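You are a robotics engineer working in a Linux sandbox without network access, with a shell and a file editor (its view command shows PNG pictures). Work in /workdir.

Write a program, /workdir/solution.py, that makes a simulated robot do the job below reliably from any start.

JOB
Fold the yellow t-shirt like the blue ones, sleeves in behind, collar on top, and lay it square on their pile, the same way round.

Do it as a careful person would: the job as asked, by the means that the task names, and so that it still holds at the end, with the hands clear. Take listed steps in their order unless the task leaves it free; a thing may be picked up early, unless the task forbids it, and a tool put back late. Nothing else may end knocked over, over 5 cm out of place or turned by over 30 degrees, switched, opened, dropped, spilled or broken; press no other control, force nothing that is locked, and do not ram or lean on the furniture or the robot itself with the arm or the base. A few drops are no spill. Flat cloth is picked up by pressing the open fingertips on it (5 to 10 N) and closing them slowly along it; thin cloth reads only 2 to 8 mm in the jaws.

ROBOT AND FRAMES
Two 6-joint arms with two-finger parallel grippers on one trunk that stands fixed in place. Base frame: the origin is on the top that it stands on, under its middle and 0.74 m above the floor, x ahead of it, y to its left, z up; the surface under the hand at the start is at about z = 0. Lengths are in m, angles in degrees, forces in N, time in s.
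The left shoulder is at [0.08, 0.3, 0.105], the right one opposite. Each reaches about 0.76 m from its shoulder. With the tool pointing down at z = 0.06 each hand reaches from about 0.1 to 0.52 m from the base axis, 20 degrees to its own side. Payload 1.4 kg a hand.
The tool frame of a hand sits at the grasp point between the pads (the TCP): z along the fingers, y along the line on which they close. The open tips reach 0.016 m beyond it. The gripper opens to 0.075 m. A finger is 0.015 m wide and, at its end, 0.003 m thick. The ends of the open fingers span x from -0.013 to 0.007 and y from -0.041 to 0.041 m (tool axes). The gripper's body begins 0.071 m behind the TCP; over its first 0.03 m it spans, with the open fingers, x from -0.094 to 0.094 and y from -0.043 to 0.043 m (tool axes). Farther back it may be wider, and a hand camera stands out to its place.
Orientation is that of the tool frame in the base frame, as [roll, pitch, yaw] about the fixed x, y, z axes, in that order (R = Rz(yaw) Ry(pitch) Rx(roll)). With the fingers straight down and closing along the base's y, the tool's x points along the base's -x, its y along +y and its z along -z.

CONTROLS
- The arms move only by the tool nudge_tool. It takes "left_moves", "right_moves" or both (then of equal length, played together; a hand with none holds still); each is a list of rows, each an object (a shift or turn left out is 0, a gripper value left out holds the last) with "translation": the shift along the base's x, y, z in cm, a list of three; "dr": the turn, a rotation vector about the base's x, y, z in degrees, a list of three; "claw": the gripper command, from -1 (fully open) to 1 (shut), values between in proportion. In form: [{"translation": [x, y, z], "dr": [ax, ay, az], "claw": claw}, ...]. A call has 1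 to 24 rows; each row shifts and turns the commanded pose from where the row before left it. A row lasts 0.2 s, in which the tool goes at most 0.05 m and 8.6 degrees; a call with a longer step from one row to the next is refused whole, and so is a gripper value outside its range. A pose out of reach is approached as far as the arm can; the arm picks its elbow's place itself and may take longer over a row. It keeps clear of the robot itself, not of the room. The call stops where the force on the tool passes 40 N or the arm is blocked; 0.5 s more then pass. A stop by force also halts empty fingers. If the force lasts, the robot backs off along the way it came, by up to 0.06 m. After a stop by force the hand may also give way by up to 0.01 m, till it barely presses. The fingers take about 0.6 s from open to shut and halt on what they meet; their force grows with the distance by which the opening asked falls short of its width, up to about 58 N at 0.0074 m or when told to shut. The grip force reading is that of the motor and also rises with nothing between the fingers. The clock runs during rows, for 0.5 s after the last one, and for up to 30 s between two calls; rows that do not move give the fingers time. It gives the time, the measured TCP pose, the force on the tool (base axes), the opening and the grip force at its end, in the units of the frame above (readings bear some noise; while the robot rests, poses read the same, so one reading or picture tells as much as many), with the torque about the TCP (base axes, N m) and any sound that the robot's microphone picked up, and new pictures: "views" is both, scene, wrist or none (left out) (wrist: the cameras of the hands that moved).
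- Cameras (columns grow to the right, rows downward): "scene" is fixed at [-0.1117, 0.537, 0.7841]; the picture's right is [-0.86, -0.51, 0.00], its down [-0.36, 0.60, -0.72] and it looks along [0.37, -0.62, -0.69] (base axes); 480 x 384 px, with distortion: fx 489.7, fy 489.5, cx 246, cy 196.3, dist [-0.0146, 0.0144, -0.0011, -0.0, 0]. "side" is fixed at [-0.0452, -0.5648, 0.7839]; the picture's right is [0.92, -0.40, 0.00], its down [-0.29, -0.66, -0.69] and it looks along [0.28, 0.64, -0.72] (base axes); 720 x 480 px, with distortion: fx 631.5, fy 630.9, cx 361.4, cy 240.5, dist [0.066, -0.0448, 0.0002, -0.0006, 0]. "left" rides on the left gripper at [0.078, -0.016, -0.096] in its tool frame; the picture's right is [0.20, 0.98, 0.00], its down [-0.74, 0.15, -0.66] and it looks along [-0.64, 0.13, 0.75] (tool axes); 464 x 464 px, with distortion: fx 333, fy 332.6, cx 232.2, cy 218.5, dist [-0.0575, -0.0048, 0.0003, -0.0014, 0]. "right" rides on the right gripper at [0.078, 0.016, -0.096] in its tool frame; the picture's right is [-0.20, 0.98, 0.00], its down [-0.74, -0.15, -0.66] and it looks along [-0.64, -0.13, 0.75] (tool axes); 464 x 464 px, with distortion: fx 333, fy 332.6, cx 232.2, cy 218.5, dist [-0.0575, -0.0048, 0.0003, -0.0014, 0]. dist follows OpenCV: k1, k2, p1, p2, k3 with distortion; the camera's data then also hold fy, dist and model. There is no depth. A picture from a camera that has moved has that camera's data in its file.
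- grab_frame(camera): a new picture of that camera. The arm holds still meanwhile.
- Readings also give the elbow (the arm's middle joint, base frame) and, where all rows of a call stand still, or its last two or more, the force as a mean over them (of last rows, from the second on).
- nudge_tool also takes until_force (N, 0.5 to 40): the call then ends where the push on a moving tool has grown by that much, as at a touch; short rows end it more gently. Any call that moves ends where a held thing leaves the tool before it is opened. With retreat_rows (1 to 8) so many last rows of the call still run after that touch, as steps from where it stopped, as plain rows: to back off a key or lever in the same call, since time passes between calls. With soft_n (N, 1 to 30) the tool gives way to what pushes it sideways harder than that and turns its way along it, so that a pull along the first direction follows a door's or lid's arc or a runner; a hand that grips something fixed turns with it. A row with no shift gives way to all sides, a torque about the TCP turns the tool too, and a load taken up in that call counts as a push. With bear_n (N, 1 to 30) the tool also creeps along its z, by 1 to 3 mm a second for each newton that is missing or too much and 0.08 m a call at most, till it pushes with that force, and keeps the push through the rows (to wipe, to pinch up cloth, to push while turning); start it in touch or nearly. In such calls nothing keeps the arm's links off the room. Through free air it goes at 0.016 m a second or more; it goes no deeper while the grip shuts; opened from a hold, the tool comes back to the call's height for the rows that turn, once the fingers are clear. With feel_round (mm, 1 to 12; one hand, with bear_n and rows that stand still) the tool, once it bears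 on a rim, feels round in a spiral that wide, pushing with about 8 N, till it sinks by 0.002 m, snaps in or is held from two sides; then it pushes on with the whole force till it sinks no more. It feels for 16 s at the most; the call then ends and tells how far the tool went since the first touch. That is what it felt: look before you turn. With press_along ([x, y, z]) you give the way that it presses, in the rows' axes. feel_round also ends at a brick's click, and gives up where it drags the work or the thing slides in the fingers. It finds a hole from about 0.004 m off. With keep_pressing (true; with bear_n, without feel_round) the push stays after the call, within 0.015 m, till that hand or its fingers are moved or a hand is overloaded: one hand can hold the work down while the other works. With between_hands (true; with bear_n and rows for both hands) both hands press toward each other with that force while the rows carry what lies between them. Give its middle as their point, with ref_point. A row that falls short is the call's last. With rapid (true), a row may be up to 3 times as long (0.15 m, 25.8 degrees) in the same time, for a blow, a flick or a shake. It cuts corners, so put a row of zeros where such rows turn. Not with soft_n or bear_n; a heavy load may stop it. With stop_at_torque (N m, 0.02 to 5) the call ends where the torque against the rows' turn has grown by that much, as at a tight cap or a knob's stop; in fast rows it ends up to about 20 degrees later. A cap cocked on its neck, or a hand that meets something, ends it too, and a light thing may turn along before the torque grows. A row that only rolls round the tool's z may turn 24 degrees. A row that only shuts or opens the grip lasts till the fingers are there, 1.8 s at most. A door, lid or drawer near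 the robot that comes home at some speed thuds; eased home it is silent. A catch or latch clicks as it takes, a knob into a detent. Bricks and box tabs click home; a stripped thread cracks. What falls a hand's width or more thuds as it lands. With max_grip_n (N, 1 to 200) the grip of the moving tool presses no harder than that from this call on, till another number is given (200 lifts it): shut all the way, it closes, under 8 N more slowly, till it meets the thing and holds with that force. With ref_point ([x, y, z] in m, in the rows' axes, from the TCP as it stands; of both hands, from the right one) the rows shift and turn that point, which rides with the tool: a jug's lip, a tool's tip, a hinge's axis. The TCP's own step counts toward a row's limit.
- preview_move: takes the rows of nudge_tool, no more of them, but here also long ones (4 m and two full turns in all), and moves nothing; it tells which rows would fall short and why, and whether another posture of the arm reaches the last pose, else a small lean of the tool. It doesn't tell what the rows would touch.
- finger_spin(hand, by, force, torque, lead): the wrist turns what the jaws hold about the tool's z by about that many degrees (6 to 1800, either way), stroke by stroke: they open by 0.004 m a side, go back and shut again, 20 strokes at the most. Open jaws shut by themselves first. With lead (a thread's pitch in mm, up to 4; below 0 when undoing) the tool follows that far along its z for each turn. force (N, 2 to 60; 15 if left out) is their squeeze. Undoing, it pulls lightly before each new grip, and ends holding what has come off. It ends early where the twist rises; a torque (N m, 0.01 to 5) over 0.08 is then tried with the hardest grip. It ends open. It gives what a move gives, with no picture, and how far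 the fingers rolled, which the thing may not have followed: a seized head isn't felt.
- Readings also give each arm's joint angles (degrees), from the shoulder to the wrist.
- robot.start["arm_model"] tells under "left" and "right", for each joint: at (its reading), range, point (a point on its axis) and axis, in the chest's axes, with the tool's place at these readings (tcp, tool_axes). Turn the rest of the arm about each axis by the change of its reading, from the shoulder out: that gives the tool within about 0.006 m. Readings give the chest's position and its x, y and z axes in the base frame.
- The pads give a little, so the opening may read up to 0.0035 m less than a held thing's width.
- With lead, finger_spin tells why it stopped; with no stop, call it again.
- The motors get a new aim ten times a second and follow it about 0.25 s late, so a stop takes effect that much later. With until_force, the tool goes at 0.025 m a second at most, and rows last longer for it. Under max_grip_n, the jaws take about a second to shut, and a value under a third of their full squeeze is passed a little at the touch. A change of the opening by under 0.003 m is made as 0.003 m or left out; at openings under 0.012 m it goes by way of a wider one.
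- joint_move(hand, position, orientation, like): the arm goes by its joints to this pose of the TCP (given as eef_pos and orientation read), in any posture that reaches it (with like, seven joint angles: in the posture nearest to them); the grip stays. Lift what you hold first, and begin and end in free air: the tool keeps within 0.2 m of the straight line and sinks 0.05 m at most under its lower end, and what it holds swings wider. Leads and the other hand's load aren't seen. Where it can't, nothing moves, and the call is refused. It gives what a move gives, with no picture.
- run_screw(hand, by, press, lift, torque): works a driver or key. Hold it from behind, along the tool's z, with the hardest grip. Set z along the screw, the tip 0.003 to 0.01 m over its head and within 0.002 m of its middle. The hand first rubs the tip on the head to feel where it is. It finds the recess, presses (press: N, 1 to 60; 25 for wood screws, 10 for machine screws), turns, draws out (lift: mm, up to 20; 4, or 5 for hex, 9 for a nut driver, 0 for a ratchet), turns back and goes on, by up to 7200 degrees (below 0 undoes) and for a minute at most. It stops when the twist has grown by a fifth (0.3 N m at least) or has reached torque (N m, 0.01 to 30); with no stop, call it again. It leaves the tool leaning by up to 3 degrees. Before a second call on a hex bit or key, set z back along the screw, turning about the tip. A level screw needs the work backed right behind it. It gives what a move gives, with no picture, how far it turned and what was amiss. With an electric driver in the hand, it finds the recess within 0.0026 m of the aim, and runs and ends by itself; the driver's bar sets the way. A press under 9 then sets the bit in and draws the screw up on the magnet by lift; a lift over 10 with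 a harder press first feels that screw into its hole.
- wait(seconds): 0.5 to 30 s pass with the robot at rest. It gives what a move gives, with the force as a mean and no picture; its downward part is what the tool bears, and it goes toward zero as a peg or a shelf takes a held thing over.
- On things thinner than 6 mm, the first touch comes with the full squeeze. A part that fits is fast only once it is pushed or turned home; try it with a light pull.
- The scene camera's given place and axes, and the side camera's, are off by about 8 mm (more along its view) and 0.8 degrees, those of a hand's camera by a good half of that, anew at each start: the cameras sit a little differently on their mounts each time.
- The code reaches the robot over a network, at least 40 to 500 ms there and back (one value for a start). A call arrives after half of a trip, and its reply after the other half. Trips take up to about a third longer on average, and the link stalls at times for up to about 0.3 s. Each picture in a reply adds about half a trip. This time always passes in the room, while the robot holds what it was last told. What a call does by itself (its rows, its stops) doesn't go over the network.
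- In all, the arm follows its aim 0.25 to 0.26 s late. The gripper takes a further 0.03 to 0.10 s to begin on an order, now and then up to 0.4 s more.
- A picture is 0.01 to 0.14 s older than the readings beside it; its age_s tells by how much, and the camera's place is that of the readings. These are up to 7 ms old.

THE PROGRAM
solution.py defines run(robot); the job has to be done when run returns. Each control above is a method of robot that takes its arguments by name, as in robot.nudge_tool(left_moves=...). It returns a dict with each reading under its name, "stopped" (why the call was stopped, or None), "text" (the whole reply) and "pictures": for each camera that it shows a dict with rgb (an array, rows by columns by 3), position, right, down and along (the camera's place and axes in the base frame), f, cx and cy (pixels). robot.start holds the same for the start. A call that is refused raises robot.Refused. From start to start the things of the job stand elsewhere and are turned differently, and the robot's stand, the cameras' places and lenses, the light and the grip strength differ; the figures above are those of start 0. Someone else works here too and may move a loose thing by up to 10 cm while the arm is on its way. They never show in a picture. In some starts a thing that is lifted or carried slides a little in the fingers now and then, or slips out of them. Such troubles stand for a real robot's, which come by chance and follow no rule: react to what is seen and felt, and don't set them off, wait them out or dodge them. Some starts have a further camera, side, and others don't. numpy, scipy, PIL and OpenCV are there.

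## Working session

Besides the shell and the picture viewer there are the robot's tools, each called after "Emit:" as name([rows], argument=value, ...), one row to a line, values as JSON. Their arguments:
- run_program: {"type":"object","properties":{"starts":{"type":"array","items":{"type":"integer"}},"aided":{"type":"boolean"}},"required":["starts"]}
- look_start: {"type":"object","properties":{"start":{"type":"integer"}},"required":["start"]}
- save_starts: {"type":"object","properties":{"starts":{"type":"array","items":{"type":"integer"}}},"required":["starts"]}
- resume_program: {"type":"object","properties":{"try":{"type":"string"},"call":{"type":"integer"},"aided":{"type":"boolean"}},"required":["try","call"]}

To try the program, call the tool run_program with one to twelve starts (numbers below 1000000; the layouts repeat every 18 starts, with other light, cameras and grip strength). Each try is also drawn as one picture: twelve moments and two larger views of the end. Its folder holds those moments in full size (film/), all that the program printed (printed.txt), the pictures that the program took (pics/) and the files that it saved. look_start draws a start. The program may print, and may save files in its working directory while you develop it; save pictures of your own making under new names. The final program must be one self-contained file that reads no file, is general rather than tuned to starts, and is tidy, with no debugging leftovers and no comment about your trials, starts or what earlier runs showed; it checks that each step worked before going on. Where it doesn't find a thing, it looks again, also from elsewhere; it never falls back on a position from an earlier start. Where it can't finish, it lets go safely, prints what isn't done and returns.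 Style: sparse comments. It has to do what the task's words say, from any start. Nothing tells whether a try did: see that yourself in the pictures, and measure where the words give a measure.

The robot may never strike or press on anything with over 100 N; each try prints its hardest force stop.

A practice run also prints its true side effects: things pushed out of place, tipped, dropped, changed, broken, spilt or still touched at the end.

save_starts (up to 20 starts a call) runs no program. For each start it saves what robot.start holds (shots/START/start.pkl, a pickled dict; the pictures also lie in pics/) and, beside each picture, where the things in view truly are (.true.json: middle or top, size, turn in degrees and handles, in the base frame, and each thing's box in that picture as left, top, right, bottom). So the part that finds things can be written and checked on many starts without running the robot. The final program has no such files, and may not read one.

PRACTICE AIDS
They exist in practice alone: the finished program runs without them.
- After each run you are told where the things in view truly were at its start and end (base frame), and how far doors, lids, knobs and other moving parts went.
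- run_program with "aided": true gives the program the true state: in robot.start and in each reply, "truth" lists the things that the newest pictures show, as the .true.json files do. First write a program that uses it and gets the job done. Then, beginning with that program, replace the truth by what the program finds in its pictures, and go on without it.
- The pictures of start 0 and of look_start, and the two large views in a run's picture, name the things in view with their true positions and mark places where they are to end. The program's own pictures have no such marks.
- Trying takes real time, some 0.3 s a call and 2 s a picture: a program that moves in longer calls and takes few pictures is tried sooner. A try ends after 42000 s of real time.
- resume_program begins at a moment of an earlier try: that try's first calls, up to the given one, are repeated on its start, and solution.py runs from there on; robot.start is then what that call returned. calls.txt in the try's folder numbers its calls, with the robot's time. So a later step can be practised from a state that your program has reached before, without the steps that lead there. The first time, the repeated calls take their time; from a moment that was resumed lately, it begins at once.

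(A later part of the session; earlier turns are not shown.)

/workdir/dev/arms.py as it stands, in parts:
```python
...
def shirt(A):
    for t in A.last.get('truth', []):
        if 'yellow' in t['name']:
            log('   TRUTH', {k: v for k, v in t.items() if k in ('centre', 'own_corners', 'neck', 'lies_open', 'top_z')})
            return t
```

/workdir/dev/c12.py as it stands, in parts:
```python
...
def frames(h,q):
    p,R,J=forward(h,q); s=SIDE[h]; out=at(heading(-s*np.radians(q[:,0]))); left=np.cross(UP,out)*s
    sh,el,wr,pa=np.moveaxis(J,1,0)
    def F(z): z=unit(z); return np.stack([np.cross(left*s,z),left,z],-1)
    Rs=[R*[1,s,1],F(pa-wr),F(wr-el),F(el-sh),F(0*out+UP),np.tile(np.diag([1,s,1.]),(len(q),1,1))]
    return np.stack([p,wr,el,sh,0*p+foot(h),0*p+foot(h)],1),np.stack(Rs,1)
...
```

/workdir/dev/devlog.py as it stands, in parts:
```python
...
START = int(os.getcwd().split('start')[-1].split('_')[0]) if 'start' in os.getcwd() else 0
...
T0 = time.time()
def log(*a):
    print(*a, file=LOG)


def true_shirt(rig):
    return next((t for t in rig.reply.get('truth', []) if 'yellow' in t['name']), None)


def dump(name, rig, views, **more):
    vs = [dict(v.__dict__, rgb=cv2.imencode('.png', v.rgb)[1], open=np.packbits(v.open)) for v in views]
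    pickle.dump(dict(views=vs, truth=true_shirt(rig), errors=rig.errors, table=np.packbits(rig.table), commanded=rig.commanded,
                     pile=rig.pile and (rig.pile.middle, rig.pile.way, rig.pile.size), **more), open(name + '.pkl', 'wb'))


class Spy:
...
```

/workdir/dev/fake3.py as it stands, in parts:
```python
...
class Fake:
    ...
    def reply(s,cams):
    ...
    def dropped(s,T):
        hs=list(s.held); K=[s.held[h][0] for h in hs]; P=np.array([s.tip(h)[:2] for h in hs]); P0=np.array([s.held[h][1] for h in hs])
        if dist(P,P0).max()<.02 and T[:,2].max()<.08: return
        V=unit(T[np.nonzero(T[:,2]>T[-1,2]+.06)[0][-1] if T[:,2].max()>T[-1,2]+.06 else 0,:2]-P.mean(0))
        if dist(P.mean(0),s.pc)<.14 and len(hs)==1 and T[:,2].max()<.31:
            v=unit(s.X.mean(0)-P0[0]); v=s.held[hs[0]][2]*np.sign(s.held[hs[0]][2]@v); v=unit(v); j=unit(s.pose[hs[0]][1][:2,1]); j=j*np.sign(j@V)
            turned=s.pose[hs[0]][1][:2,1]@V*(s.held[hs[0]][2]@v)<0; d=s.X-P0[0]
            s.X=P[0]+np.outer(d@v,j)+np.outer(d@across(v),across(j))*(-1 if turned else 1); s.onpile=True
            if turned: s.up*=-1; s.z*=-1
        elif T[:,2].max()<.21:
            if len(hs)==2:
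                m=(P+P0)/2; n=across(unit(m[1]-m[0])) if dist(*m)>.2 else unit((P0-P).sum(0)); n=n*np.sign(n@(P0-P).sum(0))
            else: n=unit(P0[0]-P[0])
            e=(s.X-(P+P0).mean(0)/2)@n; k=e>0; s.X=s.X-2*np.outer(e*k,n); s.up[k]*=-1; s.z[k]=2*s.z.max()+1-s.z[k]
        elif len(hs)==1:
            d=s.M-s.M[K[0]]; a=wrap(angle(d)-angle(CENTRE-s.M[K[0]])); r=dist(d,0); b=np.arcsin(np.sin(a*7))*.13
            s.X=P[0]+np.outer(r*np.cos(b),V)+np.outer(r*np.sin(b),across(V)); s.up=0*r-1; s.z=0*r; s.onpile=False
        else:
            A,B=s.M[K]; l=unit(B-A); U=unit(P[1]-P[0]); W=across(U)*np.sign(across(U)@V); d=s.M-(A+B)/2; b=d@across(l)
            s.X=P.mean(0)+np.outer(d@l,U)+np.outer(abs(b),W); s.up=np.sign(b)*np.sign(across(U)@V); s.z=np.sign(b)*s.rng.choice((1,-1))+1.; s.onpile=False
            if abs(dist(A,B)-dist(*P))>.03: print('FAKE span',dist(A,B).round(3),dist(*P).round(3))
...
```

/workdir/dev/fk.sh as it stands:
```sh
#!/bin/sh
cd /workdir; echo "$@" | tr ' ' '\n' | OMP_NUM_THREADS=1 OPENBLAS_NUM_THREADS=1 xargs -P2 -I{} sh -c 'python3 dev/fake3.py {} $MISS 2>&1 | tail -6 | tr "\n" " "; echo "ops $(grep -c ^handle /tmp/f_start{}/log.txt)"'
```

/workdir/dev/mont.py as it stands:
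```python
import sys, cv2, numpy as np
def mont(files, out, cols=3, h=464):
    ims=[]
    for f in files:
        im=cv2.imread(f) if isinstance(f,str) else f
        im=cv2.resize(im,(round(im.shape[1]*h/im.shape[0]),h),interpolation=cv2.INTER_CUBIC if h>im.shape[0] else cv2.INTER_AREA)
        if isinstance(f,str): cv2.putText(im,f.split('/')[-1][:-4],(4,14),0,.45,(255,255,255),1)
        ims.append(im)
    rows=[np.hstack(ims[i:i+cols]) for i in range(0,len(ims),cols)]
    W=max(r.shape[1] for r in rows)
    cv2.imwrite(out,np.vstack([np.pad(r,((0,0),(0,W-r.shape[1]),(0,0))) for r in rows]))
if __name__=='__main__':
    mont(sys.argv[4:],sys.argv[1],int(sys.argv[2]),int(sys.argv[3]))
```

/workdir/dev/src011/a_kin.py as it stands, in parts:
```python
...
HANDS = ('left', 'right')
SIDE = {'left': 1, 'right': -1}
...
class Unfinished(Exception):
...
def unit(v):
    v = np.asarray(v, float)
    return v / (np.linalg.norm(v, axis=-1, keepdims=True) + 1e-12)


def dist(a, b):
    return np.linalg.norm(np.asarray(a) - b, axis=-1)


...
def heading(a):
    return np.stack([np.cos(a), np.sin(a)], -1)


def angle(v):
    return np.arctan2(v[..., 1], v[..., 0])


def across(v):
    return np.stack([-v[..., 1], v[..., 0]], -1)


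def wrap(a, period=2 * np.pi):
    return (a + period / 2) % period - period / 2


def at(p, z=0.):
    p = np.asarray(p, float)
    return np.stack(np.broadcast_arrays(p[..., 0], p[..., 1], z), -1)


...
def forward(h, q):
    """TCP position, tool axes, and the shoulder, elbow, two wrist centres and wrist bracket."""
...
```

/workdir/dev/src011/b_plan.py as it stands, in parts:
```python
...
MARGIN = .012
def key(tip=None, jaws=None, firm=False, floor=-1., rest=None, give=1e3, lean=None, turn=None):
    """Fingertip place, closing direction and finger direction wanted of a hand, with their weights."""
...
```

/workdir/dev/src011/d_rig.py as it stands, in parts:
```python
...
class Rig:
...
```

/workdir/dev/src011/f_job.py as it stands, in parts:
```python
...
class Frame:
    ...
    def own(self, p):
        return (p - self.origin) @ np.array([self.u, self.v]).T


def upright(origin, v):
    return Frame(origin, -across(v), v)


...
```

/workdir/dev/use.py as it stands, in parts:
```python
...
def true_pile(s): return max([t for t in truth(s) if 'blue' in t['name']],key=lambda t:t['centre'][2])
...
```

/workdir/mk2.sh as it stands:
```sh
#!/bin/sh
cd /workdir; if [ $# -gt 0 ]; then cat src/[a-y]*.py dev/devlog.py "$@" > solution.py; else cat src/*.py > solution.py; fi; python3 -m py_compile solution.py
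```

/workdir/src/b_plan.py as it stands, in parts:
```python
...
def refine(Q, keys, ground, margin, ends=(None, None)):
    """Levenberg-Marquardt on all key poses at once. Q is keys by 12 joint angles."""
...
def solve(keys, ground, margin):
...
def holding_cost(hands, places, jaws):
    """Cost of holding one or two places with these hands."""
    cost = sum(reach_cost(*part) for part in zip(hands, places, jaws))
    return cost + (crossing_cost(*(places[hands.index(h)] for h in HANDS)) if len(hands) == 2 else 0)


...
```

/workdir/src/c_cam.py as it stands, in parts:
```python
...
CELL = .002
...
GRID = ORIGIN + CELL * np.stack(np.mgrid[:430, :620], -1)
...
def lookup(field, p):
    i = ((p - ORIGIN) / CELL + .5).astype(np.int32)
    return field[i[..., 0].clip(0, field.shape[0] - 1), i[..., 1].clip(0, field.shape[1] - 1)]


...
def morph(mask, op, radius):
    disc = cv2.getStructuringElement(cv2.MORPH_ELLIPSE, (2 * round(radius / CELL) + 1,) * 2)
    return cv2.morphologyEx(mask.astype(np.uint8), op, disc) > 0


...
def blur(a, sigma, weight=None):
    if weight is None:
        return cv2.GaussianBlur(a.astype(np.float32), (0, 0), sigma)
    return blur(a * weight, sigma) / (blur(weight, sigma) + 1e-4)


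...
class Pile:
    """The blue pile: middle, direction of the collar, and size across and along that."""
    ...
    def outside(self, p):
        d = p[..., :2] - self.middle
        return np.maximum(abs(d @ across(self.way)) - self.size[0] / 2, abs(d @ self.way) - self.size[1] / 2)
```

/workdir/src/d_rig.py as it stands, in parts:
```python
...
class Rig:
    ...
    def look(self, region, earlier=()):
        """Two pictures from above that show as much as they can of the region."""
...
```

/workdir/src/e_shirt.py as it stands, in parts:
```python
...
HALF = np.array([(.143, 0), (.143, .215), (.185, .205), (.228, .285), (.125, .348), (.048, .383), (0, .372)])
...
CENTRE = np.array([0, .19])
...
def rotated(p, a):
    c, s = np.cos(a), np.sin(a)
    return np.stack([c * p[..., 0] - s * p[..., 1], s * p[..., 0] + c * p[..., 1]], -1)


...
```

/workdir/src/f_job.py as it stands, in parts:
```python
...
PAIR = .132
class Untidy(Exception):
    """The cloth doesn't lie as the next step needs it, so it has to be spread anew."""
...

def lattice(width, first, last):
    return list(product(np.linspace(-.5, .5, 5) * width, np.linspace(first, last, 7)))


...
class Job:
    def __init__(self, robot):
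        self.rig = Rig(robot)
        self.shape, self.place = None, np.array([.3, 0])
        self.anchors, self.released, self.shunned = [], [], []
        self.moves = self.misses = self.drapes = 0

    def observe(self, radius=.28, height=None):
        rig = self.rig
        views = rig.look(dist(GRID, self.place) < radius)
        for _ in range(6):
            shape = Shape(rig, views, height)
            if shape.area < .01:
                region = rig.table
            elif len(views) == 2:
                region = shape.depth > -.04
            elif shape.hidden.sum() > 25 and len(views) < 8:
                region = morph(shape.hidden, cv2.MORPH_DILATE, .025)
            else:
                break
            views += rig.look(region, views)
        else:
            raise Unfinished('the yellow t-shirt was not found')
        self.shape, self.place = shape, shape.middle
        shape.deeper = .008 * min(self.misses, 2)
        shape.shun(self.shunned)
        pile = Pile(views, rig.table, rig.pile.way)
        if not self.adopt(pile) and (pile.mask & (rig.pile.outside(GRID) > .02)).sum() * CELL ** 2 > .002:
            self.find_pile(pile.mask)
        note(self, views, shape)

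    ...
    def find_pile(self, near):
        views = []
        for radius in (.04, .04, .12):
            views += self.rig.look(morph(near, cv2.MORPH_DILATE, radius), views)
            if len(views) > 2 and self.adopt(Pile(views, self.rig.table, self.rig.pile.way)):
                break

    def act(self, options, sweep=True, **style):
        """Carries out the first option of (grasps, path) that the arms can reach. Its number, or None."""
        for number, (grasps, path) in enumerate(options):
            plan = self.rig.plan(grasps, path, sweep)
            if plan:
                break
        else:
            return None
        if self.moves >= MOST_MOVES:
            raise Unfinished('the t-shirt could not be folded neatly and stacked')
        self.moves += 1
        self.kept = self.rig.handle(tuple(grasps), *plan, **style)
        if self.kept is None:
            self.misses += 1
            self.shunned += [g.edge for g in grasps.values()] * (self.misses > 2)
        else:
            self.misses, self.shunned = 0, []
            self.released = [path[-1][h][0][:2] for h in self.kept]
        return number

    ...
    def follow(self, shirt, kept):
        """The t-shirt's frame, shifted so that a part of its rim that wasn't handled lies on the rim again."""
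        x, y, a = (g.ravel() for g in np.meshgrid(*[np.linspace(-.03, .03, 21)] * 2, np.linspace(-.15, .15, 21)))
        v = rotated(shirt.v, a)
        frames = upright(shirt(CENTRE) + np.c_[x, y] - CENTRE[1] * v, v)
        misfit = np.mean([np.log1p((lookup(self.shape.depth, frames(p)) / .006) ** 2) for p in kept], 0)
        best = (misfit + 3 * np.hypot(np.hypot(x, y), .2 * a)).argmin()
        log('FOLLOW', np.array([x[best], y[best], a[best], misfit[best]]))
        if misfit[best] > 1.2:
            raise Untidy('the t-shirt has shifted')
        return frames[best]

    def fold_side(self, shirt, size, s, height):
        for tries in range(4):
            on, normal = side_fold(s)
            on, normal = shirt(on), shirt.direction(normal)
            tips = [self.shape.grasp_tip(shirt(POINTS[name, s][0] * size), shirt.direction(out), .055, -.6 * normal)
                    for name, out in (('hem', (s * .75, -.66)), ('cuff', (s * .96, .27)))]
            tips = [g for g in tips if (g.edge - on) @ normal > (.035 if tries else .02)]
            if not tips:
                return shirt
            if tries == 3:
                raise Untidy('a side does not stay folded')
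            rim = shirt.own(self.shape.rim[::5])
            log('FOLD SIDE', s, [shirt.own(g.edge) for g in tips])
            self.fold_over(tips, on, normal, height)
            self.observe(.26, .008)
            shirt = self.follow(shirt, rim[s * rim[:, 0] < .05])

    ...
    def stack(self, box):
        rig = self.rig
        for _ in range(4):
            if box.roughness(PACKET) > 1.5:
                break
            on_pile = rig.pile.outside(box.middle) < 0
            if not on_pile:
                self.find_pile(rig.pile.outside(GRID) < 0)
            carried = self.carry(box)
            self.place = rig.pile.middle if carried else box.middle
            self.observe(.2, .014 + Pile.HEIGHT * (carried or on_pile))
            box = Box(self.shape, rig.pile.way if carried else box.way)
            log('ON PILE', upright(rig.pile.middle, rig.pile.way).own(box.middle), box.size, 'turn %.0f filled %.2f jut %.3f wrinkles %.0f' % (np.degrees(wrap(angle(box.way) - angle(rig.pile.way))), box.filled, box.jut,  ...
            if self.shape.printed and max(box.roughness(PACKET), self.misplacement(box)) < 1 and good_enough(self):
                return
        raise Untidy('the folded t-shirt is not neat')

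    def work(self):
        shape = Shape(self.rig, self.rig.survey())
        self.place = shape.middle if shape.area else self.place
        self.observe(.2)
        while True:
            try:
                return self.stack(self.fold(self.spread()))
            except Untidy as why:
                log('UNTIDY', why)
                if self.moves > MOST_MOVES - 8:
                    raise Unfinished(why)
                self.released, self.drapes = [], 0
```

```bash
cd /workdir && python3 - <<'E'
p='src/f_job.py'; s=open(p).read()
a=s.index("        pile = Pile(views, rig.table, rig.pile.way)\n"); b=s.index("    def act(self")
s=s[:a]+'''        self.follow_pile(views)
        note(self, views, shape)

    def follow_pile(self, views):
        """Measures the pile anew; if it is partly hidden, only where it shows to have been moved."""
        pile, seen = self.rig.pile, Pile(views, self.rig.table, self.rig.pile.way)
        if seen.whole and abs(seen.size - pile.size).max() < .02 and seen.outside(self.shape.rim).min() > .004:
            pile.middle, pile.way = seen.middle, seen.way
            log('PILE', seen.middle, seen.way, seen.size)
        elif (seen.mask & (abs(pile.outside(GRID) - .07) < .05)).sum() * CELL ** 2 > .001:
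            bare = (self.shape.seen > 0) & ~morph(seen.mask | self.shape.mask, cv2.MORPH_DILATE, .006)
            field, (frames, moved) = blur(1. * seen.mask - bare, 3), nearby(pile.middle, pile.way, .12, .5)
            points = pile.size * list(product(np.linspace(-.47, .47, 12), repeat=2))
            best = (np.mean([lookup(field, frames(p)) for p in points], 0) - .3 * moved).argmax()
            log('PILE MOVED', pile.middle, frames.origin[best], pile.way, frames.v[best])
            pile.middle, pile.way = frames.origin[best], frames.v[best]

'''+s[b:]
s=s.replace("""                self.find_pile(rig.pile.outside(GRID) < 0)
""","""                region = rig.pile.outside(GRID) < .05
                views = rig.look(region)
                self.follow_pile(views + rig.look(region, views))
""")
s=s.replace('''def lattice(width''','''def nearby(origin, v, reach, turn):
    """Frames shifted and turned a little from this one, and how far each has moved."""
    x, y, a = (g.ravel() for g in np.meshgrid(*(np.linspace(-d, d, n) for d, n in ((reach, 31), (reach, 31), (turn, 21)))))
    return upright(origin + np.c_[x, y], rotated(v, a)), dist(np.c_[x, y, .15 * a], 0)


def lattice(width''')
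a=s.index("        x, y, a = (g.ravel() for g in np.meshgrid(*[np.linspace(-.03"); b=s.index("    def fold_side")
s=s[:a]+'''        frames, moved = nearby(shirt(CENTRE), shirt.v, .04, .15)
        misfit = np.mean([np.log1p((lookup(self.shape.depth, frames(p - CENTRE)) / .006) ** 2) for p in kept], 0)
        best = (misfit + 4 * moved).argmin()
        log('FOLLOW', shirt.own(frames.origin[best]) - CENTRE, 'turn %.2f misfit %.2f' % (frames.v[best] @ shirt.u, misfit[best]))
        if misfit[best] > 1.2:
            raise Untidy('the t-shirt has shifted')
        return upright(frames[best](-CENTRE), frames.v[best])

'''+s[b:]
s=s.replace("""                self.released, self.drapes = [], 0
""","""                self.released, self.drapes = [], 0
                self.observe(.22)
""")
s=s.replace("self.shape, self.place = None, np.array([.3, 0])","self.shape, self.kept, self.place = None, None, np.array([.3, 0])")
open(p,'w').write(s)

p='dev/fake3.py'; s=open(p).read()
a=s.index("        if dist(P.mean(0),s.pc)<.14"); b=s.index("        elif T[:,2].max()<.21")
s=s[:a]+'''        if len(hs)==2 and dist(*P)<.16 and .215<T[:,2].max()<.31:
            l0,l1=unit(P0[1]-P0[0]),unit(P[1]-P[0]); c0=np.sign(across(l0)@(s.X.mean(0)-P0.mean(0))); c1=np.sign(across(l1)@V); d=s.X-P0.mean(0)
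            s.X=P.mean(0)+np.outer(d@l0,l1)+np.outer(d@across(l0)*c0+.002,across(l1)*c1); s.onpile=dist(P.mean(0),s.pc)<.14
            if c0!=c1: s.up*=-1; s.z*=-1
'''+s[b:]
open(p,'w').write(s)
E
cat > dev/x5.py <<'E'


MOST_MOVES = 40
CAP = 165 * 60
VARIANT = dict(sweep=START // 18 % 2, carries=0)


def good_enough(job):
    VARIANT['carries'] += 1
    return VARIANT['carries'] > 1 or time.time() - T0 > CAP - 900 or 'f_start' in os.getcwd()


def note(job, views, shape):
    job.count = getattr(job, 'count', -1) + 1
    t = true_shirt(job.rig)
    log('NOTE', job.count, 'views', len(views), 'hidden', shape.hidden.sum(), 'cpu %.0f' % time.process_time(), t and (t['lies_open'], t['top_z']))
    dump('step%d' % job.count, job.rig, views, anchors=job.anchors, released=job.released, centre=shape.middle, clutter=np.packbits(job.rig.clutter), all=job.rig.reply.get('truth'))
    if job.rig.pile.outside(shape.middle) < -.03:
        VARIANT['sweep'] ^= 1


def timed(act):
    def call(job, *a, **kw):
        if time.time() - T0 > CAP + 1500 * (job.shape.area < .095 and getattr(job, 'folding', 0)):
            raise Unfinished('time')
        return act(job, *a, **kw)
    return call


def marked(f, value):
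    def call(job, *a):
        job.folding = value
        return f(job, *a)
    return call


Job.act, Job.fold, Job.spread = timed(Job.act), marked(Job.fold, 1), marked(Job.spread, 0)


def run(robot):
    job = Job(Spy(robot))
    try:
        job.work()
        print('done', job.moves)
    except Unfinished as why:
        print(why)
    except Exception:
        import traceback
        log(traceback.format_exc())
        print(traceback.format_exc()[-300:])
E
sed -i 's/\^handle/^NOTE/' dev/fk.sh
cat > dev/ops.sh <<'E'
#!/bin/sh
r=$1; shift
for s in "$@"; do f=/workdir/runs/${r}_start$s/log.txt; [ $r = f ] && f=/tmp/f_start$s/log.txt; echo "== $s"; awk '/^NOTE/{printf "| %s: ",$2} /^LIE/{printf "a%s e%s r%s f%s ",substr($3,3),$5,$11,$NF} /^(SIDE|PAIR|TIPS|HALF|CARRY|MISSED|LOST)/{printf "%s ",$1} /^FOLD SIDE/{printf "FOLD "} /^(UNTIDY|ON PILE|BOX|PILE MOVED)/{printf "%s ",$0} /^LAY/{if($3>0)printf "span%s ",$3} /PREVIEW/{printf "pv "} /^plan/{n++} /^NOTE/{if(n>1)printf "(plans %d) ",n; n=0} END{print ""}' $f | tr -d '[]'; done
E
./mk2.sh dev/x5.py && time dev/fk.sh 0 1 2 3
```

```text
FAKE tight 220 -0.002 12 24 [ 59  -4 110  54  92  16  29  17  86  77  71  71] ['left', 'right'] done 9 START 0 clock 270 cpu 37 u [-0.093  0.095] v [-0.102  0.119] collar [0.001 0.084] up 1.0 top True ops 10
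FAKE tight 271 -0.008 16 20 [ 75  20  81  63  99  47  18   2 108  77  77  51] [] FAKE tight 312 -0.021 14 24 [ 46  40  47  49 110  50  13  43  43  49  79  47] ['left', 'right'] done 11 START 1 clock 327 cpu 44 u [-0.084  0.1  ] v [-0.105  0.121] collar [0.012 0.086] up 1.0 top True ops 12
FAKE tight 204 0.0 17 24 [ 32  17  93  49  95  27  33  53  41  57  68 -80] ['left', 'right'] FAKE tight 210 0.001 8 15 [ 28  14  98  47  95  17  37  55  41  50  71 -76] [] done 7 START 2 clock 220 cpu 29 u [-0.09   0.099] v [-0.106  0.121] collar [0.008 0.086] up 1.0 top True ops 8
FAKE tight 104 -0.011 4 11 [  7  16 111  62  89   3  91  39  74  62  93  17] [] FAKE tight 127 -0.026 1 24 [  44  -23  143   46  125 -110   83   22   83   63   87   -1] ['left', 'right'] done 8 START 3 clock 253 cpu 32 u [-0.089  0.1  ] v [-0.116  0.113] collar [0.002 0.075] up 1.0 top True ops 9
real	1m19.263s
user	2m20.290s
sys	0m5.799s
```

```bash
cd /workdir && dev/ops.sh f 0 1 2 3; grep -hE "^(plan|CARRY|SIDE)" /tmp/f_start{1,3}/log.txt | sed 's/array//g' | cut -c1-260
```

```text
== 0
| 0: a031 e23.2 r8.16 f0 | 1: a034 e18.7 r6.98 f0 TIPS span0.419 | 2: a079 e3.2 r9.65 f0 SIDE | 3: a118 e3.2 r0.38 f1 SIDE | 4: a118 e3.3 r0.39 f-1 SIDE | 5: a119 e3.9 r0.46 f-1 FOLD | 6: FOLD | 7: BOX 0.185 0.374 filled 1.00 jut 0.007 wrinkles 0 HALF | 8: BOX 0.18 0.22 filled 0.99 jut 0.011 wrinkles 0 CARRY | 9: ON PILE  0.011 -0.    0.176 0.204 turn -4 filled 1.00 jut 0.013 wrinkles 1 rough 0.85 mis 0.55 print 0.002 0.063 
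== 1
| 0: a031 e22.4 r7.24 f0 | 1: a037 e18.7 r8.35 f0 TIPS span0.425 | 2: a075 e1.6 r8.16 f0 SIDE | 3: a119 e2.0 r0.23 f1 SIDE | 4: a119 e2.0 r0.23 f1 SIDE | 5: a119 e2.6 r0.30 f1 SIDE SIDE PAIR span0.349 | 6: a093 e1.8 r2.78 f0 SIDE | 7: a119 e1.9 r0.23 f-1 FOLD | 8: FOLD | 9: BOX 0.179 0.374 filled 1.00 jut 0.006 wrinkles 0 HALF | 10: BOX 0.178 0.212 filled 1.00 jut 0.007 wrinkles 0 CARRY | 11: ON PILE 0.013 0.002 0.186 0.201 turn 2 filled 1.00 jut 0.006 wrinkles 2 rough 0.39 mis 0.79 print -0.009  0.064 
== 2
| 0: a031 e22.3 r7.25 f0 | 1: a038 e18.5 r8.16 f0 TIPS span0.425 | 2: a075 e1.7 r5.57 f0 SIDE | 3: a119 e3.0 r0.36 f-1 FOLD | 4: FOLD | 5: BOX 0.186 0.373 filled 0.98 jut 0.008 wrinkles 0 HALF | 6: BOX 0.189 0.211 filled 0.98 jut 0.009 wrinkles 0 CARRY | 7: ON PILE 0.009 0.007 0.179 0.203 turn -2 filled 1.00 jut 0.006 wrinkles 1 rough 0.41 mis 0.48 print -0.006  0.064 
== 3
| 0: a031 e21.9 r7.26 f0 | 1: a035 e18.8 r6.94 f0 TIPS span0.424 | 2: a080 e1.6 r5.57 f1 SIDE | 3: a119 e2.1 r0.24 f-1 SIDE | 4: a119 e4.9 r0.57 f-1 FOLD | 5: FOLD | 6: BOX 0.177 0.381 filled 1.00 jut 0.017 wrinkles 0 HALF | 7: BOX 0.176 0.215 filled 0.99 jut 0.011 wrinkles 0 CARRY | 8: ON PILE 0.003 0.01  0.17 0.21 turn 0 filled 1.00 jut 0.005 wrinkles 2 rough 0.58 mis 0.79 print -0.001  0.064 
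plan {'right': (([ 0.26 , -0.134]), 82.0)} margin 0.012 cost 22 clear 0.050 tilt 0.00 miss [0 0 0 0 0 0 0 0 0 1 0 0 0 0 0 0 0 0 0]
plan {'left': (([0.326, 0.202]), -93.0), 'right': (([ 0.298, -0.24 ]), 94.0)} margin 0.012 cost 23 clear 0.011 tilt 0.00 miss [0 0 0 0 0 0 0 0 0 0 0 0 0 0 0 0 0 1 0]
SIDE LAY cost 91.0 span 0.277 face 0 [-0.122  0.015] [-0.203  0.28 ]
plan {'left': (([ 0.39 , -0.078]), 128.0), 'right': (([ 0.104, -0.114]), 52.0)} margin 0.012 cost 38 clear 0.012 tilt 0.00 miss [0 0 0 0 0 0 0 0 0 1 0 0 0 0 0 0 0 0 0]
SIDE LAY cost 122.5 span 0.274 face 1 [-0.115  0.02 ] [-0.197  0.281]
plan {'left': (([0.276, 0.334]), -78.0), 'right': (([0.08 , 0.104]), -5.0)} margin 0.012 cost 46 clear 0.012 tilt 0.00 miss [0 0 0 0 0 0 0 0 0 1 0 0 0 0 0 0 0 0 0]
SIDE LAY cost 137.5 span 0.274 face 1 [-0.125  0.019] [-0.189  0.285]
plan {'left': (([0.186, 0.194]), -44.0), 'right': (([ 0.132, -0.1  ]), 19.0)} margin 0.012 cost 51 clear 0.017 tilt 0.00 miss [0 0 0 0 0 0 0 0 0 1 0 0 0 0 0 0 0 0 0]
SIDE LAY cost 152.6 span 0.272 face 1 [-0.119  0.02 ] [-0.2   0.28]
SIDE LAY cost 157.8 span 0.270 face 1 [0.126 0.018] [0.199 0.278]
plan {'left': (([0.47 , 0.144]), -123.0), 'right': (([ 0.376, -0.238]), 109.0)} margin 0.012 cost 23 clear 0.012 tilt 0.00 miss [0 0 0 0 0 0 0 0 0 0 0 0 0 0 0 0 0 1 0]
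SIDE LAY cost 94.9 span 0.272 face 0 [0.125 0.019] [0.203 0.279]
plan {'left': (([0.5  , 0.142]), -170.0), 'right': (([ 0.382, -0.13 ]), 127.0)} margin 0.012 cost 69 clear 0.015 tilt 0.00 miss [ 0  0  0  0  0  0  0  0  0 17  0  0  0  0  0  0  0  0  0]
plan {'left': (([ 0.532, -0.02 ]), 160.0), 'right': (([ 0.306, -0.216]), 115.0)} margin 0.012 cost 17 clear 0.046 tilt 0.00 miss [0 0 0 0 0 0 0 0 0 0 0 0 0 0]
plan {'left': (([0.162, 0.212]), -43.0), 'right': (([ 0.076, -0.066]), -5.0)} margin 0.012 cost 4 clear 0.012 tilt 0.00 miss [0 0 0 0 0 0 0 0 0 0 0 0 0 0]
plan {'left': (([ 0.137, -0.107]), 57.0), 'right': (([ 0.247, -0.18 ]), 57.0)} margin 0.012 cost 27 clear 0.011 tilt 0.00 miss [0 0 0 0 0 0 0 0 0 0 0 0 1 1]
CARRY True {('left', 'right'): np.float64(91.09603190101885), ('right', 'left'): np.float64(67.91058258890494)}
plan {'left': (([0.225, 0.024]), 58.0), 'right': (([ 0.339, -0.05 ]), 58.0)} margin 0.012 cost 437 clear 0.008 tilt 0.00 miss [0 0 0 0 0 0 1 1 1 1 1 2 1 2 2 2 2 0 0 2 2]
plan {'right': (([ 0.296, -0.076]), 145.0)} margin 0.012 cost 18 clear 0.040 tilt 0.00 miss [0 0 0 0 0 0 0 0 0 1 0 0 0 0 0 0 0 0 0]
plan {'left': (([0.17, 0.14]), -73.0), 'right': (([ 0.278, -0.278]), 94.0)} margin 0.012 cost 17 clear 0.012 tilt 0.00 miss [0 0 0 0 0 0 0 0 0 0 0 0 0 0 0 0 0 0 0]
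SIDE LAY cost 39.7 span 0.269 face 1 [-0.128  0.021] [-0.204  0.279]
plan {'left': (([0.106, 0.102]), -48.0), 'right': (([0.4  , 0.078]), -125.0)} margin 0.012 cost 60 clear 0.011 tilt 0.00 miss [0 0 0 0 0 0 0 0 0 1 0 0 0 0 0 0 0 1 0]
SIDE LAY cost 46.3 span 0.273 face -1 [0.118 0.021] [0.197 0.282]
plan {'left': (([0.308, 0.254]), -92.0), 'right': (([0.048, 0.104]), -22.0)} margin 0.012 cost 105 clear 0.011 tilt 0.00 miss [0 0 0 0 0 0 0 0 0 1 0 0 0 0 0 0 0 0 1]
plan {'left': (([ 0.076, -0.098]), 25.0), 'right': (([ 0.272, -0.33 ]), 69.0)} margin 0.012 cost 6 clear 0.011 tilt 0.00 miss [0 0 0 0 0 0 0 0 0 0 0 0 0 0]
plan {'left': (([0.206, 0.128]), -92.0), 'right': (([0.526, 0.058]), -133.0)} margin 0.012 cost 23 clear 0.013 tilt 0.00 miss [0 0 0 0 0 0 0 0 0 0 0 0 0 0]
plan {'left': (([0.168, 0.064]), -29.0), 'right': (([ 0.102, -0.051]), -29.0)} margin 0.012 cost 22 clear 0.011 tilt 0.00 miss [0 0 0 0 0 0 0 0 0 0 0 0 1 1]
CARRY True {('left', 'right'): np.float64(821.2097871680857), ('right', 'left'): np.float64(4.382631306735071)}
plan {'left': (([ 0.311, -0.012]), -30.0), 'right': (([ 0.244, -0.13 ]), -30.0)} margin 0.012 cost 165 clear 0.017 tilt 0.00 miss [0 0 0 0 0 0 0 1 1 1 1 1 1 1 0 1 1 0 0 1 1]
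```

```bash
cd /workdir && cat > dev/c30.py <<'E'
exec(open('/workdir/dev/use.py').read())
for L in range(18):
    p=true_pile(L); m=np.array(p['centre'][:2]); way=heading(np.radians(p['yaw']+90)); F=upright(m,way); out=[]
    rig=Rig.__new__(Rig); rig.pile=Pile.__new__(Pile); rig.pile.middle,rig.pile.way,rig.pile.size=m,way,np.array([.16,.185])
    for s in (1,-1):
        txt=''
        for v,z,firm in ((-.085,.056,1),(-.125,.06,0),(.0,.13,0),(.145,.245,0)):
            P={h:F((s*SIDE[h]*.068,v)) for h in HANDS}; d=unit(P['left']-P['right'])
            Q,c=solve({h:[key(at(P[h],z),way,firm,lean=at(-.3*SIDE[h]*d,-1))] for h in HANDS},rig.ground,MARGIN)
            R=[forward(h,Q[0,6*i:6*i+6])[1] for i,h in enumerate(HANDS)]
            txt+=' %4d/%3d'%(c,holding_cost(HANDS,[P[h] for h in HANDS],[way]*2))
            if firm: txt+='(t%2.0f l%2.0f y%2.0f)'%(max(np.degrees(abs(r[2,1])) for r in R),max(np.degrees(np.arccos(-r[2,2])) for r in R),max(abs(np.degrees(wrap(angle(r[:2,1])-angle(way),np.pi))) for r in R))
        out.append('a%4.0f'%np.degrees(wrap(angle(d)-np.pi/2)+np.pi/2)+txt)
    print('%2d'%L,m,' | '.join(out))
E
python3 dev/c30.py
```

```text
 0 [0.388 0.016] a 204   32/  8(t 4 l18 y87)    7/  6   10/ 16   24/ 44 | a  24    1/  0(t 2 l18 y 8)    0/  0    2/  0   14/  1
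 1 [ 0.554 -0.04 ] a 180   82/ 26(t 6 l49 y47)   19/ 31   16/ 14   29/ 44 | a   0   67/ 14(t13 l33 y85)   14/ 15   18/ 26   35/ 56
 2 [0.451 0.012] a 173   57/  3(t 3 l40 y75)   11/ 16    7/  1   13/  7 | a  -7   28/ 17(t 0 l30 y80)    7/ 23   10/  8   20/  6
 3 [ 0.473 -0.028] a 128   22/  3(t 6 l31 y40)    6/ 14    1/  0    5/  0 | a -52  138/ 74(t19 l50 y34)   27/ 80   24/ 75   28/ 42
 4 [ 0.456 -0.081] a 174   40/  2(t 4 l26 y24)    7/  1    8/  4   19/ 24 | a  -6   41/  7(t 5 l29 y18)    7/ 10   13/  5   27/ 36
 5 [ 0.46  -0.148] a 143   20/  0(t 2 l21 y58)    4/  1    3/  0   13/  2 | a -37  126/ 62(t 4 l54 y45)   24/116   27/ 52   33/ 52
 6 [ 0.362 -0.235] a 133    2/  0(t 0 l23 y13)    0/  0    2/  0   15/  8 | a -47  103/ 61(t 6 l53 y27)   23/ 67   27/ 52   40/ 60
 7 [0.487 0.101] a 212   95/ 42(t 3 l50 y28)   21/ 45   24/ 46   37/108 | a  32    8/  0(t 3 l27 y27)    1/  1    4/  0   20/ 14
 8 [0.494 0.023] a 162   67/ 19(t 2 l44 y60)   14/ 28    8/  1   12/  1 | a -18   79/ 39(t14 l39 y21)   16/ 58   18/ 23   24/ 16
 9 [ 0.417 -0.171] a 111    4/  0(t 3 l28 y 6)    2/  0    1/  0    8/  0 | a -69  190/ 90(t24 l58 y36)   29/ 95   29/ 92   31/109
10 [0.451 0.195] a 157  120/ 50(t16 l69 y75)   27/ 73   11/ 19    9/  0 | a -23   99/103(t 3 l63 y50)   20/117   13/ 95   18/ 26
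11 [ 0.433 -0.113] a 182   27/  5(t 4 l28 y 7)    5/  3    8/ 12   23/ 55 | a   2   32/  1(t14 l20 y30)    4/  2   11/  2   27/ 40
12 [0.429 0.096] a 162   64/ 19(t 1 l46 y87)   13/ 28    7/  0    8/  0 | a -18   66/ 98(t 5 l51 y26)    9/102   11/ 28   16/  8
13 [0.319 0.223] a -88   89/ 69(t 5 l47 y36)   61/ 72   24/ 75   39/ 97 | a  92    0/  0(t 0 l17 y 0)    0/  1    1/  0   10/  3
14 [0.243 0.407] a -80  735/139(t20 l76 y59)  336/200   69/147  302/197 | a 100   17/ 19(t 4 l44 y 6)    7/ 43    7/ 25   26/ 60
15 [0.497 0.088] a 217   93/ 47(t 4 l49 y26)   21/ 45   26/ 57   38/112 | a  37    5/  0(t 3 l23 y21)    1/  0    4/  0   22/ 19
16 [0.482 0.182] a 188  250/ 61(t39 l66 y16)   33/ 79   21/ 33   23/ 13 | a   8   55/ 45(t 6 l48 y41)   10/ 66   10/ 14   18/  3
17 [0.483 0.136] a 175  157/ 45(t21 l58 y71)   23/ 60   15/ 19   16/  2 | a  -5   62/ 53(t17 l42 y 1)   13/ 71   12/ 22   19/  6
```

```bash
cd /workdir && cat > dev/c30.py <<'E'
exec(open('/workdir/dev/use.py').read())
HALFW=float(sys.argv[1])
for L in range(18):
    p=true_pile(L); m=np.array(p['centre'][:2]); way=heading(np.radians(p['yaw']+90)); F=upright(m,way); out=[]
    rig=Rig.__new__(Rig); rig.pile=Pile.__new__(Pile); rig.pile.middle,rig.pile.way,rig.pile.size=m,way,np.array([.16,.185])
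    for s in (1,-1):
        txt=''
        for v,z,firm in ((-.085,.056,1),(.145,.245,0)):
            P={h:F((s*SIDE[h]*HALFW,v)) for h in HANDS}; d=unit(P['left']-P['right']); best=None
            for ln in (.3,0,.7):
              for sc in (0,.5):
                K={h:[key(at(P[h],z),way,firm,lean=at(-ln*SIDE[h]*d+sc*SIDE[h]*way*np.sign(-way[1]),-1))] for h in HANDS}
                for h in HANDS: K[h][0][9:12]=(5,15,3)
                Q,c=solve(K,rig.ground,MARGIN)
                K={h:np.array([key(at(P[h],z),way,firm,lean=at(-.3*SIDE[h]*d,-1))]) for h in HANDS}
                for h in HANDS: K[h][0][9:12]=(5,15,3)
                Q,c=refine(Q,K,rig.ground,MARGIN)
                if best is None: c0=c
                if best is None or c<best[1]: best=Q,c
            Q,c=best
            R=[forward(h,Q[0,6*i:6*i+6])[1] for i,h in enumerate(HANDS)]
            txt+=' %3d(%3d)/%3d'%(c,c0,holding_cost(HANDS,[P[h] for h in HANDS],[way]*2))
            txt+='(t%2.0f l%2.0f y%2.0f)'%(max(np.degrees(abs(r[2,1])) for r in R),max(np.degrees(np.arccos(-r[2,2])) for r in R),max(abs(np.degrees(wrap(angle(r[:2,1])-angle(way),np.pi))) for r in R))
        out.append('a%4.0f'%np.degrees(wrap(angle(d)-np.pi/2)+np.pi/2)+txt)
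    print('%2d'%L,m,' | '.join(out))
E
python3 dev/c30.py .073
```

```text
 0 [0.388 0.016] a 204   6(  6)/  9(t10 l28 y 0)  27( 27)/ 51(t34 l43 y 4) | a  24   0(  0)/  0(t 3 l19 y 0)  18( 18)/  3(t36 l44 y 3)
 1 [ 0.554 -0.04 ] a 180  21( 21)/ 27(t32 l49 y 5)  37( 37)/ 46(t22 l76 y10) | a   0  16( 16)/ 16(t23 l50 y 3)  42( 42)/ 61(t54 l76 y 7)
 2 [0.451 0.012] a 173  12( 12)/  3(t24 l36 y 2)  13( 13)/  8(t17 l51 y 1) | a  -7   5(  5)/ 19(t 7 l34 y 1)  29( 29)/  9(t19 l67 y 8)
 3 [ 0.473 -0.028] a 128   6(  6)/  3(t23 l25 y 0)   6(  6)/  0(t21 l33 y 0) | a -52  41( 44)/ 76(t28 l63 y15)  31( 31)/ 49(t23 l65 y 8)
 4 [ 0.456 -0.081] a 174   8(  8)/  2(t10 l48 y 0)  19( 21)/ 26(t26 l62 y 3) | a  -6   9(  9)/  9(t13 l45 y 1)  33( 33)/ 36(t49 l64 y 2)
 5 [ 0.46  -0.148] a 143   6(  7)/  0(t18 l41 y 0)  10( 10)/  3(t 8 l57 y 0) | a -37  36( 36)/ 68(t21 l57 y15)  34( 34)/ 54(t27 l78 y 8)
 6 [ 0.362 -0.235] a 133   0(  0)/  0(t 3 l23 y 0)  10( 10)/ 10(t 6 l61 y 1) | a -47  35( 36)/ 66(t22 l62 y15)  41( 41)/ 62(t28 l82 y 8)
 7 [0.487 0.101] a 212  31( 31)/ 48(t38 l58 y10)  36( 36)/117(t36 l69 y 6) | a  32   1(  1)/  0(t 7 l31 y 0)  23( 23)/ 14(t39 l50 y 2)
 8 [0.494 0.023] a 162  16( 16)/ 19(t33 l42 y 2)  13( 13)/  2(t21 l46 y 1) | a -18  12( 17)/ 45(t 6 l63 y 2)  29( 29)/ 17(t19 l66 y 9)
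 9 [ 0.417 -0.171] a 111   0(  0)/  0(t 4 l29 y 0)   9(  9)/  0(t24 l41 y 0) | a -69  34( 35)/ 96(t48 l66 y 8)  34( 34)/116(t29 l67 y 8)
10 [0.451 0.195] a 157  27( 27)/ 50(t47 l56 y 2)  11( 11)/  0(t27 l31 y 0) | a -23  23( 23)/106(t43 l53 y 1)  19( 20)/ 30(t25 l40 y 1)
11 [ 0.433 -0.113] a 182   7(  7)/  6(t11 l48 y 0)  27( 27)/ 61(t42 l52 y 3) | a   2   7( 11)/  2(t 7 l48 y 0)  35( 35)/ 45(t51 l67 y 6)
12 [0.429 0.096] a 162  12( 12)/ 19(t30 l34 y 0)  10( 10)/  0(t19 l40 y 2) | a -18  10( 10)/105(t24 l36 y 2)  18( 18)/ 10(t26 l45 y 3)
13 [0.319 0.223] a -88  32( 32)/ 73(t18 l48 y14)  45( 49)/ 97(t24 l132 y 4) | a  92   0(  0)/  0(t 0 l17 y 0)  13( 13)/  3(t23 l70 y 1)
14 [0.243 0.407] a -80 527(541)/147(t51 l75 y39) 333(334)/198(t53 l96 y 4) | a 100   2(  2)/  9(t 2 l46 y 0)  28( 28)/ 55(t19 l101 y 6)
15 [0.497 0.088] a 217  34( 34)/ 54(t26 l54 y13)  41( 41)/116(t39 l72 y 6) | a  37   1(  1)/  0(t 8 l29 y 0)  27( 27)/ 19(t43 l53 y 4)
16 [0.482 0.182] a 188  35( 35)/ 61(t49 l60 y10)  29( 29)/ 14(t19 l67 y 8) | a   8   9(  9)/ 49(t 6 l64 y 0)  22( 22)/  4(t32 l49 y 4)
17 [0.483 0.136] a 175  25( 25)/ 45(t42 l51 y 6)  20( 20)/  3(t31 l48 y 4) | a  -5   8(  8)/ 59(t20 l41 y 1)  23( 24)/  8(t34 l51 y 4)
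```

```bash
cd /workdir && sed -n '/def stops/,/def holding/p' src/d_rig.py && sed -n '/^def key/,/^def idle/p' src/b_plan.py
```

```text
    def stops(self, h, grasp, path, sweep):
        """Places and jaw directions of one hand from above its pinch to above its release, and how firm each is."""
        z, (last, inward) = self.ground(grasp.held), path[-1]
        press = z - np.clip(.05 * dist(grasp.edge, foot(h)[:2]), .01, .02)
        a, b = (grasp.edge + t * grasp.inward for t in (.009, .021 if z else .014))
        out = at(-inward)
        last = at(last, max(last[2], *(self.ground(last + t * out, .02) + .008 for t in (-.02, .02, .06))))
        away = last + .04 * out + .002 * UP if sweep else last + .005 * out + .025 * UP
        pinch = [(at(a, z + .09), 0), (at(a, z + .028), 2), (at(a, press + .004), 2), (at(b, press), 2),
                 (at(b, z + .022), 0)]
        return ([(p, grasp.inward, firm) for p, firm in pinch] + [(*stop, 0) for stop in path[:-1]]
                + [(last, inward, 1), (last + .004 * out, inward, 1), (away, inward, 0), (away + .09 * UP, inward, 0)])

    def plan(self, grasps, path, sweep=True):
        """Postures for pinching the cloth, taking it along the path and letting go. None if the arms can't."""
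        stops = {h: self.stops(h, g, [stop[h] for stop in path], sweep) for h, g in grasps.items()}
        places = np.array([[stop[0] for stop in hand] for hand in stops.values()])
        apart = places - places[::-1]
        close = len(grasps) == 2 and dist(apart[0, 3], 0) < .18
        keys = {h: [key(*stop, lean=-.3 * unit(d) - UP if close else None) for stop, d in zip(stops[h], apart[i])]
                for i, h in enumerate(stops)}
        for margin in (MARGIN, .024):
            Q, cost = self.solve(keys, margin)
            miss = np.max([dist(tips(Q)[:, HANDS.index(h)] + self.shift(h), p) for h, p in zip(stops, places)], 0)
            tilt = max(abs(forward(h, Q[3].reshape(2, 6)[HANDS.index(h)])[1][2, 1]) for h in grasps)
            log('plan', {h: (g.edge, np.degrees(angle(g.inward)).round().item()) for h, g in grasps.items()}, 'margin', margin, 'cost %.0f clear %.3f tilt %.2f' % (cost, clearance(Q), tilt), 'miss', (1000 * miss).round().astype(int))
            strain = abs(dist(*np.moveaxis(tips(Q) + [self.shift(h) for h in HANDS], 1, 0)) - dist(apart[0], 0)).max()
            if (miss[[2, 3, -4]].max() > .005 or miss.max() > .04 or tilt > .13 or clearance(Q) < 0
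                    or len(grasps) == 2 and strain > .015):
                return None
            if self.reachable(np.vstack([transit(self.posture(), Q[0], self.ground, margin), Q[1:]])):
                return Q, margin
        return None

    def handle(self, hands, Q, margin, pace=.04, turn_back=False):
        """Carries out a plan. Gives the hands that kept their hold to the end, or None if a pinch caught nothing."""
        ready, shut = ([c if h in hands else OPEN for h in HANDS] for c in (-.2, SHUT))
        pinched = (self.play(self.route(Q[0], ready, margin) + [(Q[1], None, .04, 1)], views='wrist')
                   and self.play([(Q[2], None, .015, 1), (Q[3], shut, .01, 5), (Q[3] + .05 * (Q[4] - Q[3]), None, .01, 2),
                                  (Q[4], None, .02, 1)], views='wrist'))
        if not pinched or self.holding(hands) != hands:
            log('MISSED')
            self.let_go()
            return None
        steps = [(q, None, pace, 1) for q in Q[5:-4]]
        steps += [(Q[-4], None, .02, 2), (Q[-3], ready, .01, 3), (Q[-2], None, .014, 1), (Q[-1], None, .04, 1)]
        if self.play(steps):
            return hands
        log('LOST')
        kept = self.holding(hands)
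        done = dist(tips(Q[5:-3]), tips(self.posture())).sum(-1).argmin()
        self.claws = np.where([h in kept for h in HANDS], SHUT, OPEN)
        back = [(q, None, pace, 1) for q in Q[done + 4:3:-1]]
        if not self.play(back if turn_back else steps[done + 1:]) or turn_back:
            self.let_go()
        return kept if kept != hands else ()

    def holding(self, hands):
def key(tip=None, jaws=None, firm=0, floor=-1., give=1e3, lean=None):
    """Fingertip place, closing direction and finger direction wanted of a hand, with their weights."""
    placed = tip is not None
    weights = np.array([(200, 2, 2, 1.), (1e3, 15, 4, 2), (1e3, 50, 4, 2)][firm]) * placed
    weights[2:] *= jaws is not None, 1 if lean is None else 4
    return np.r_[tip if placed else UP, (1, 0) if jaws is None else unit(jaws), -UP if lean is None else unit(lean),
                 weights, floor, PARKED, 1 / give]


def idle():
```

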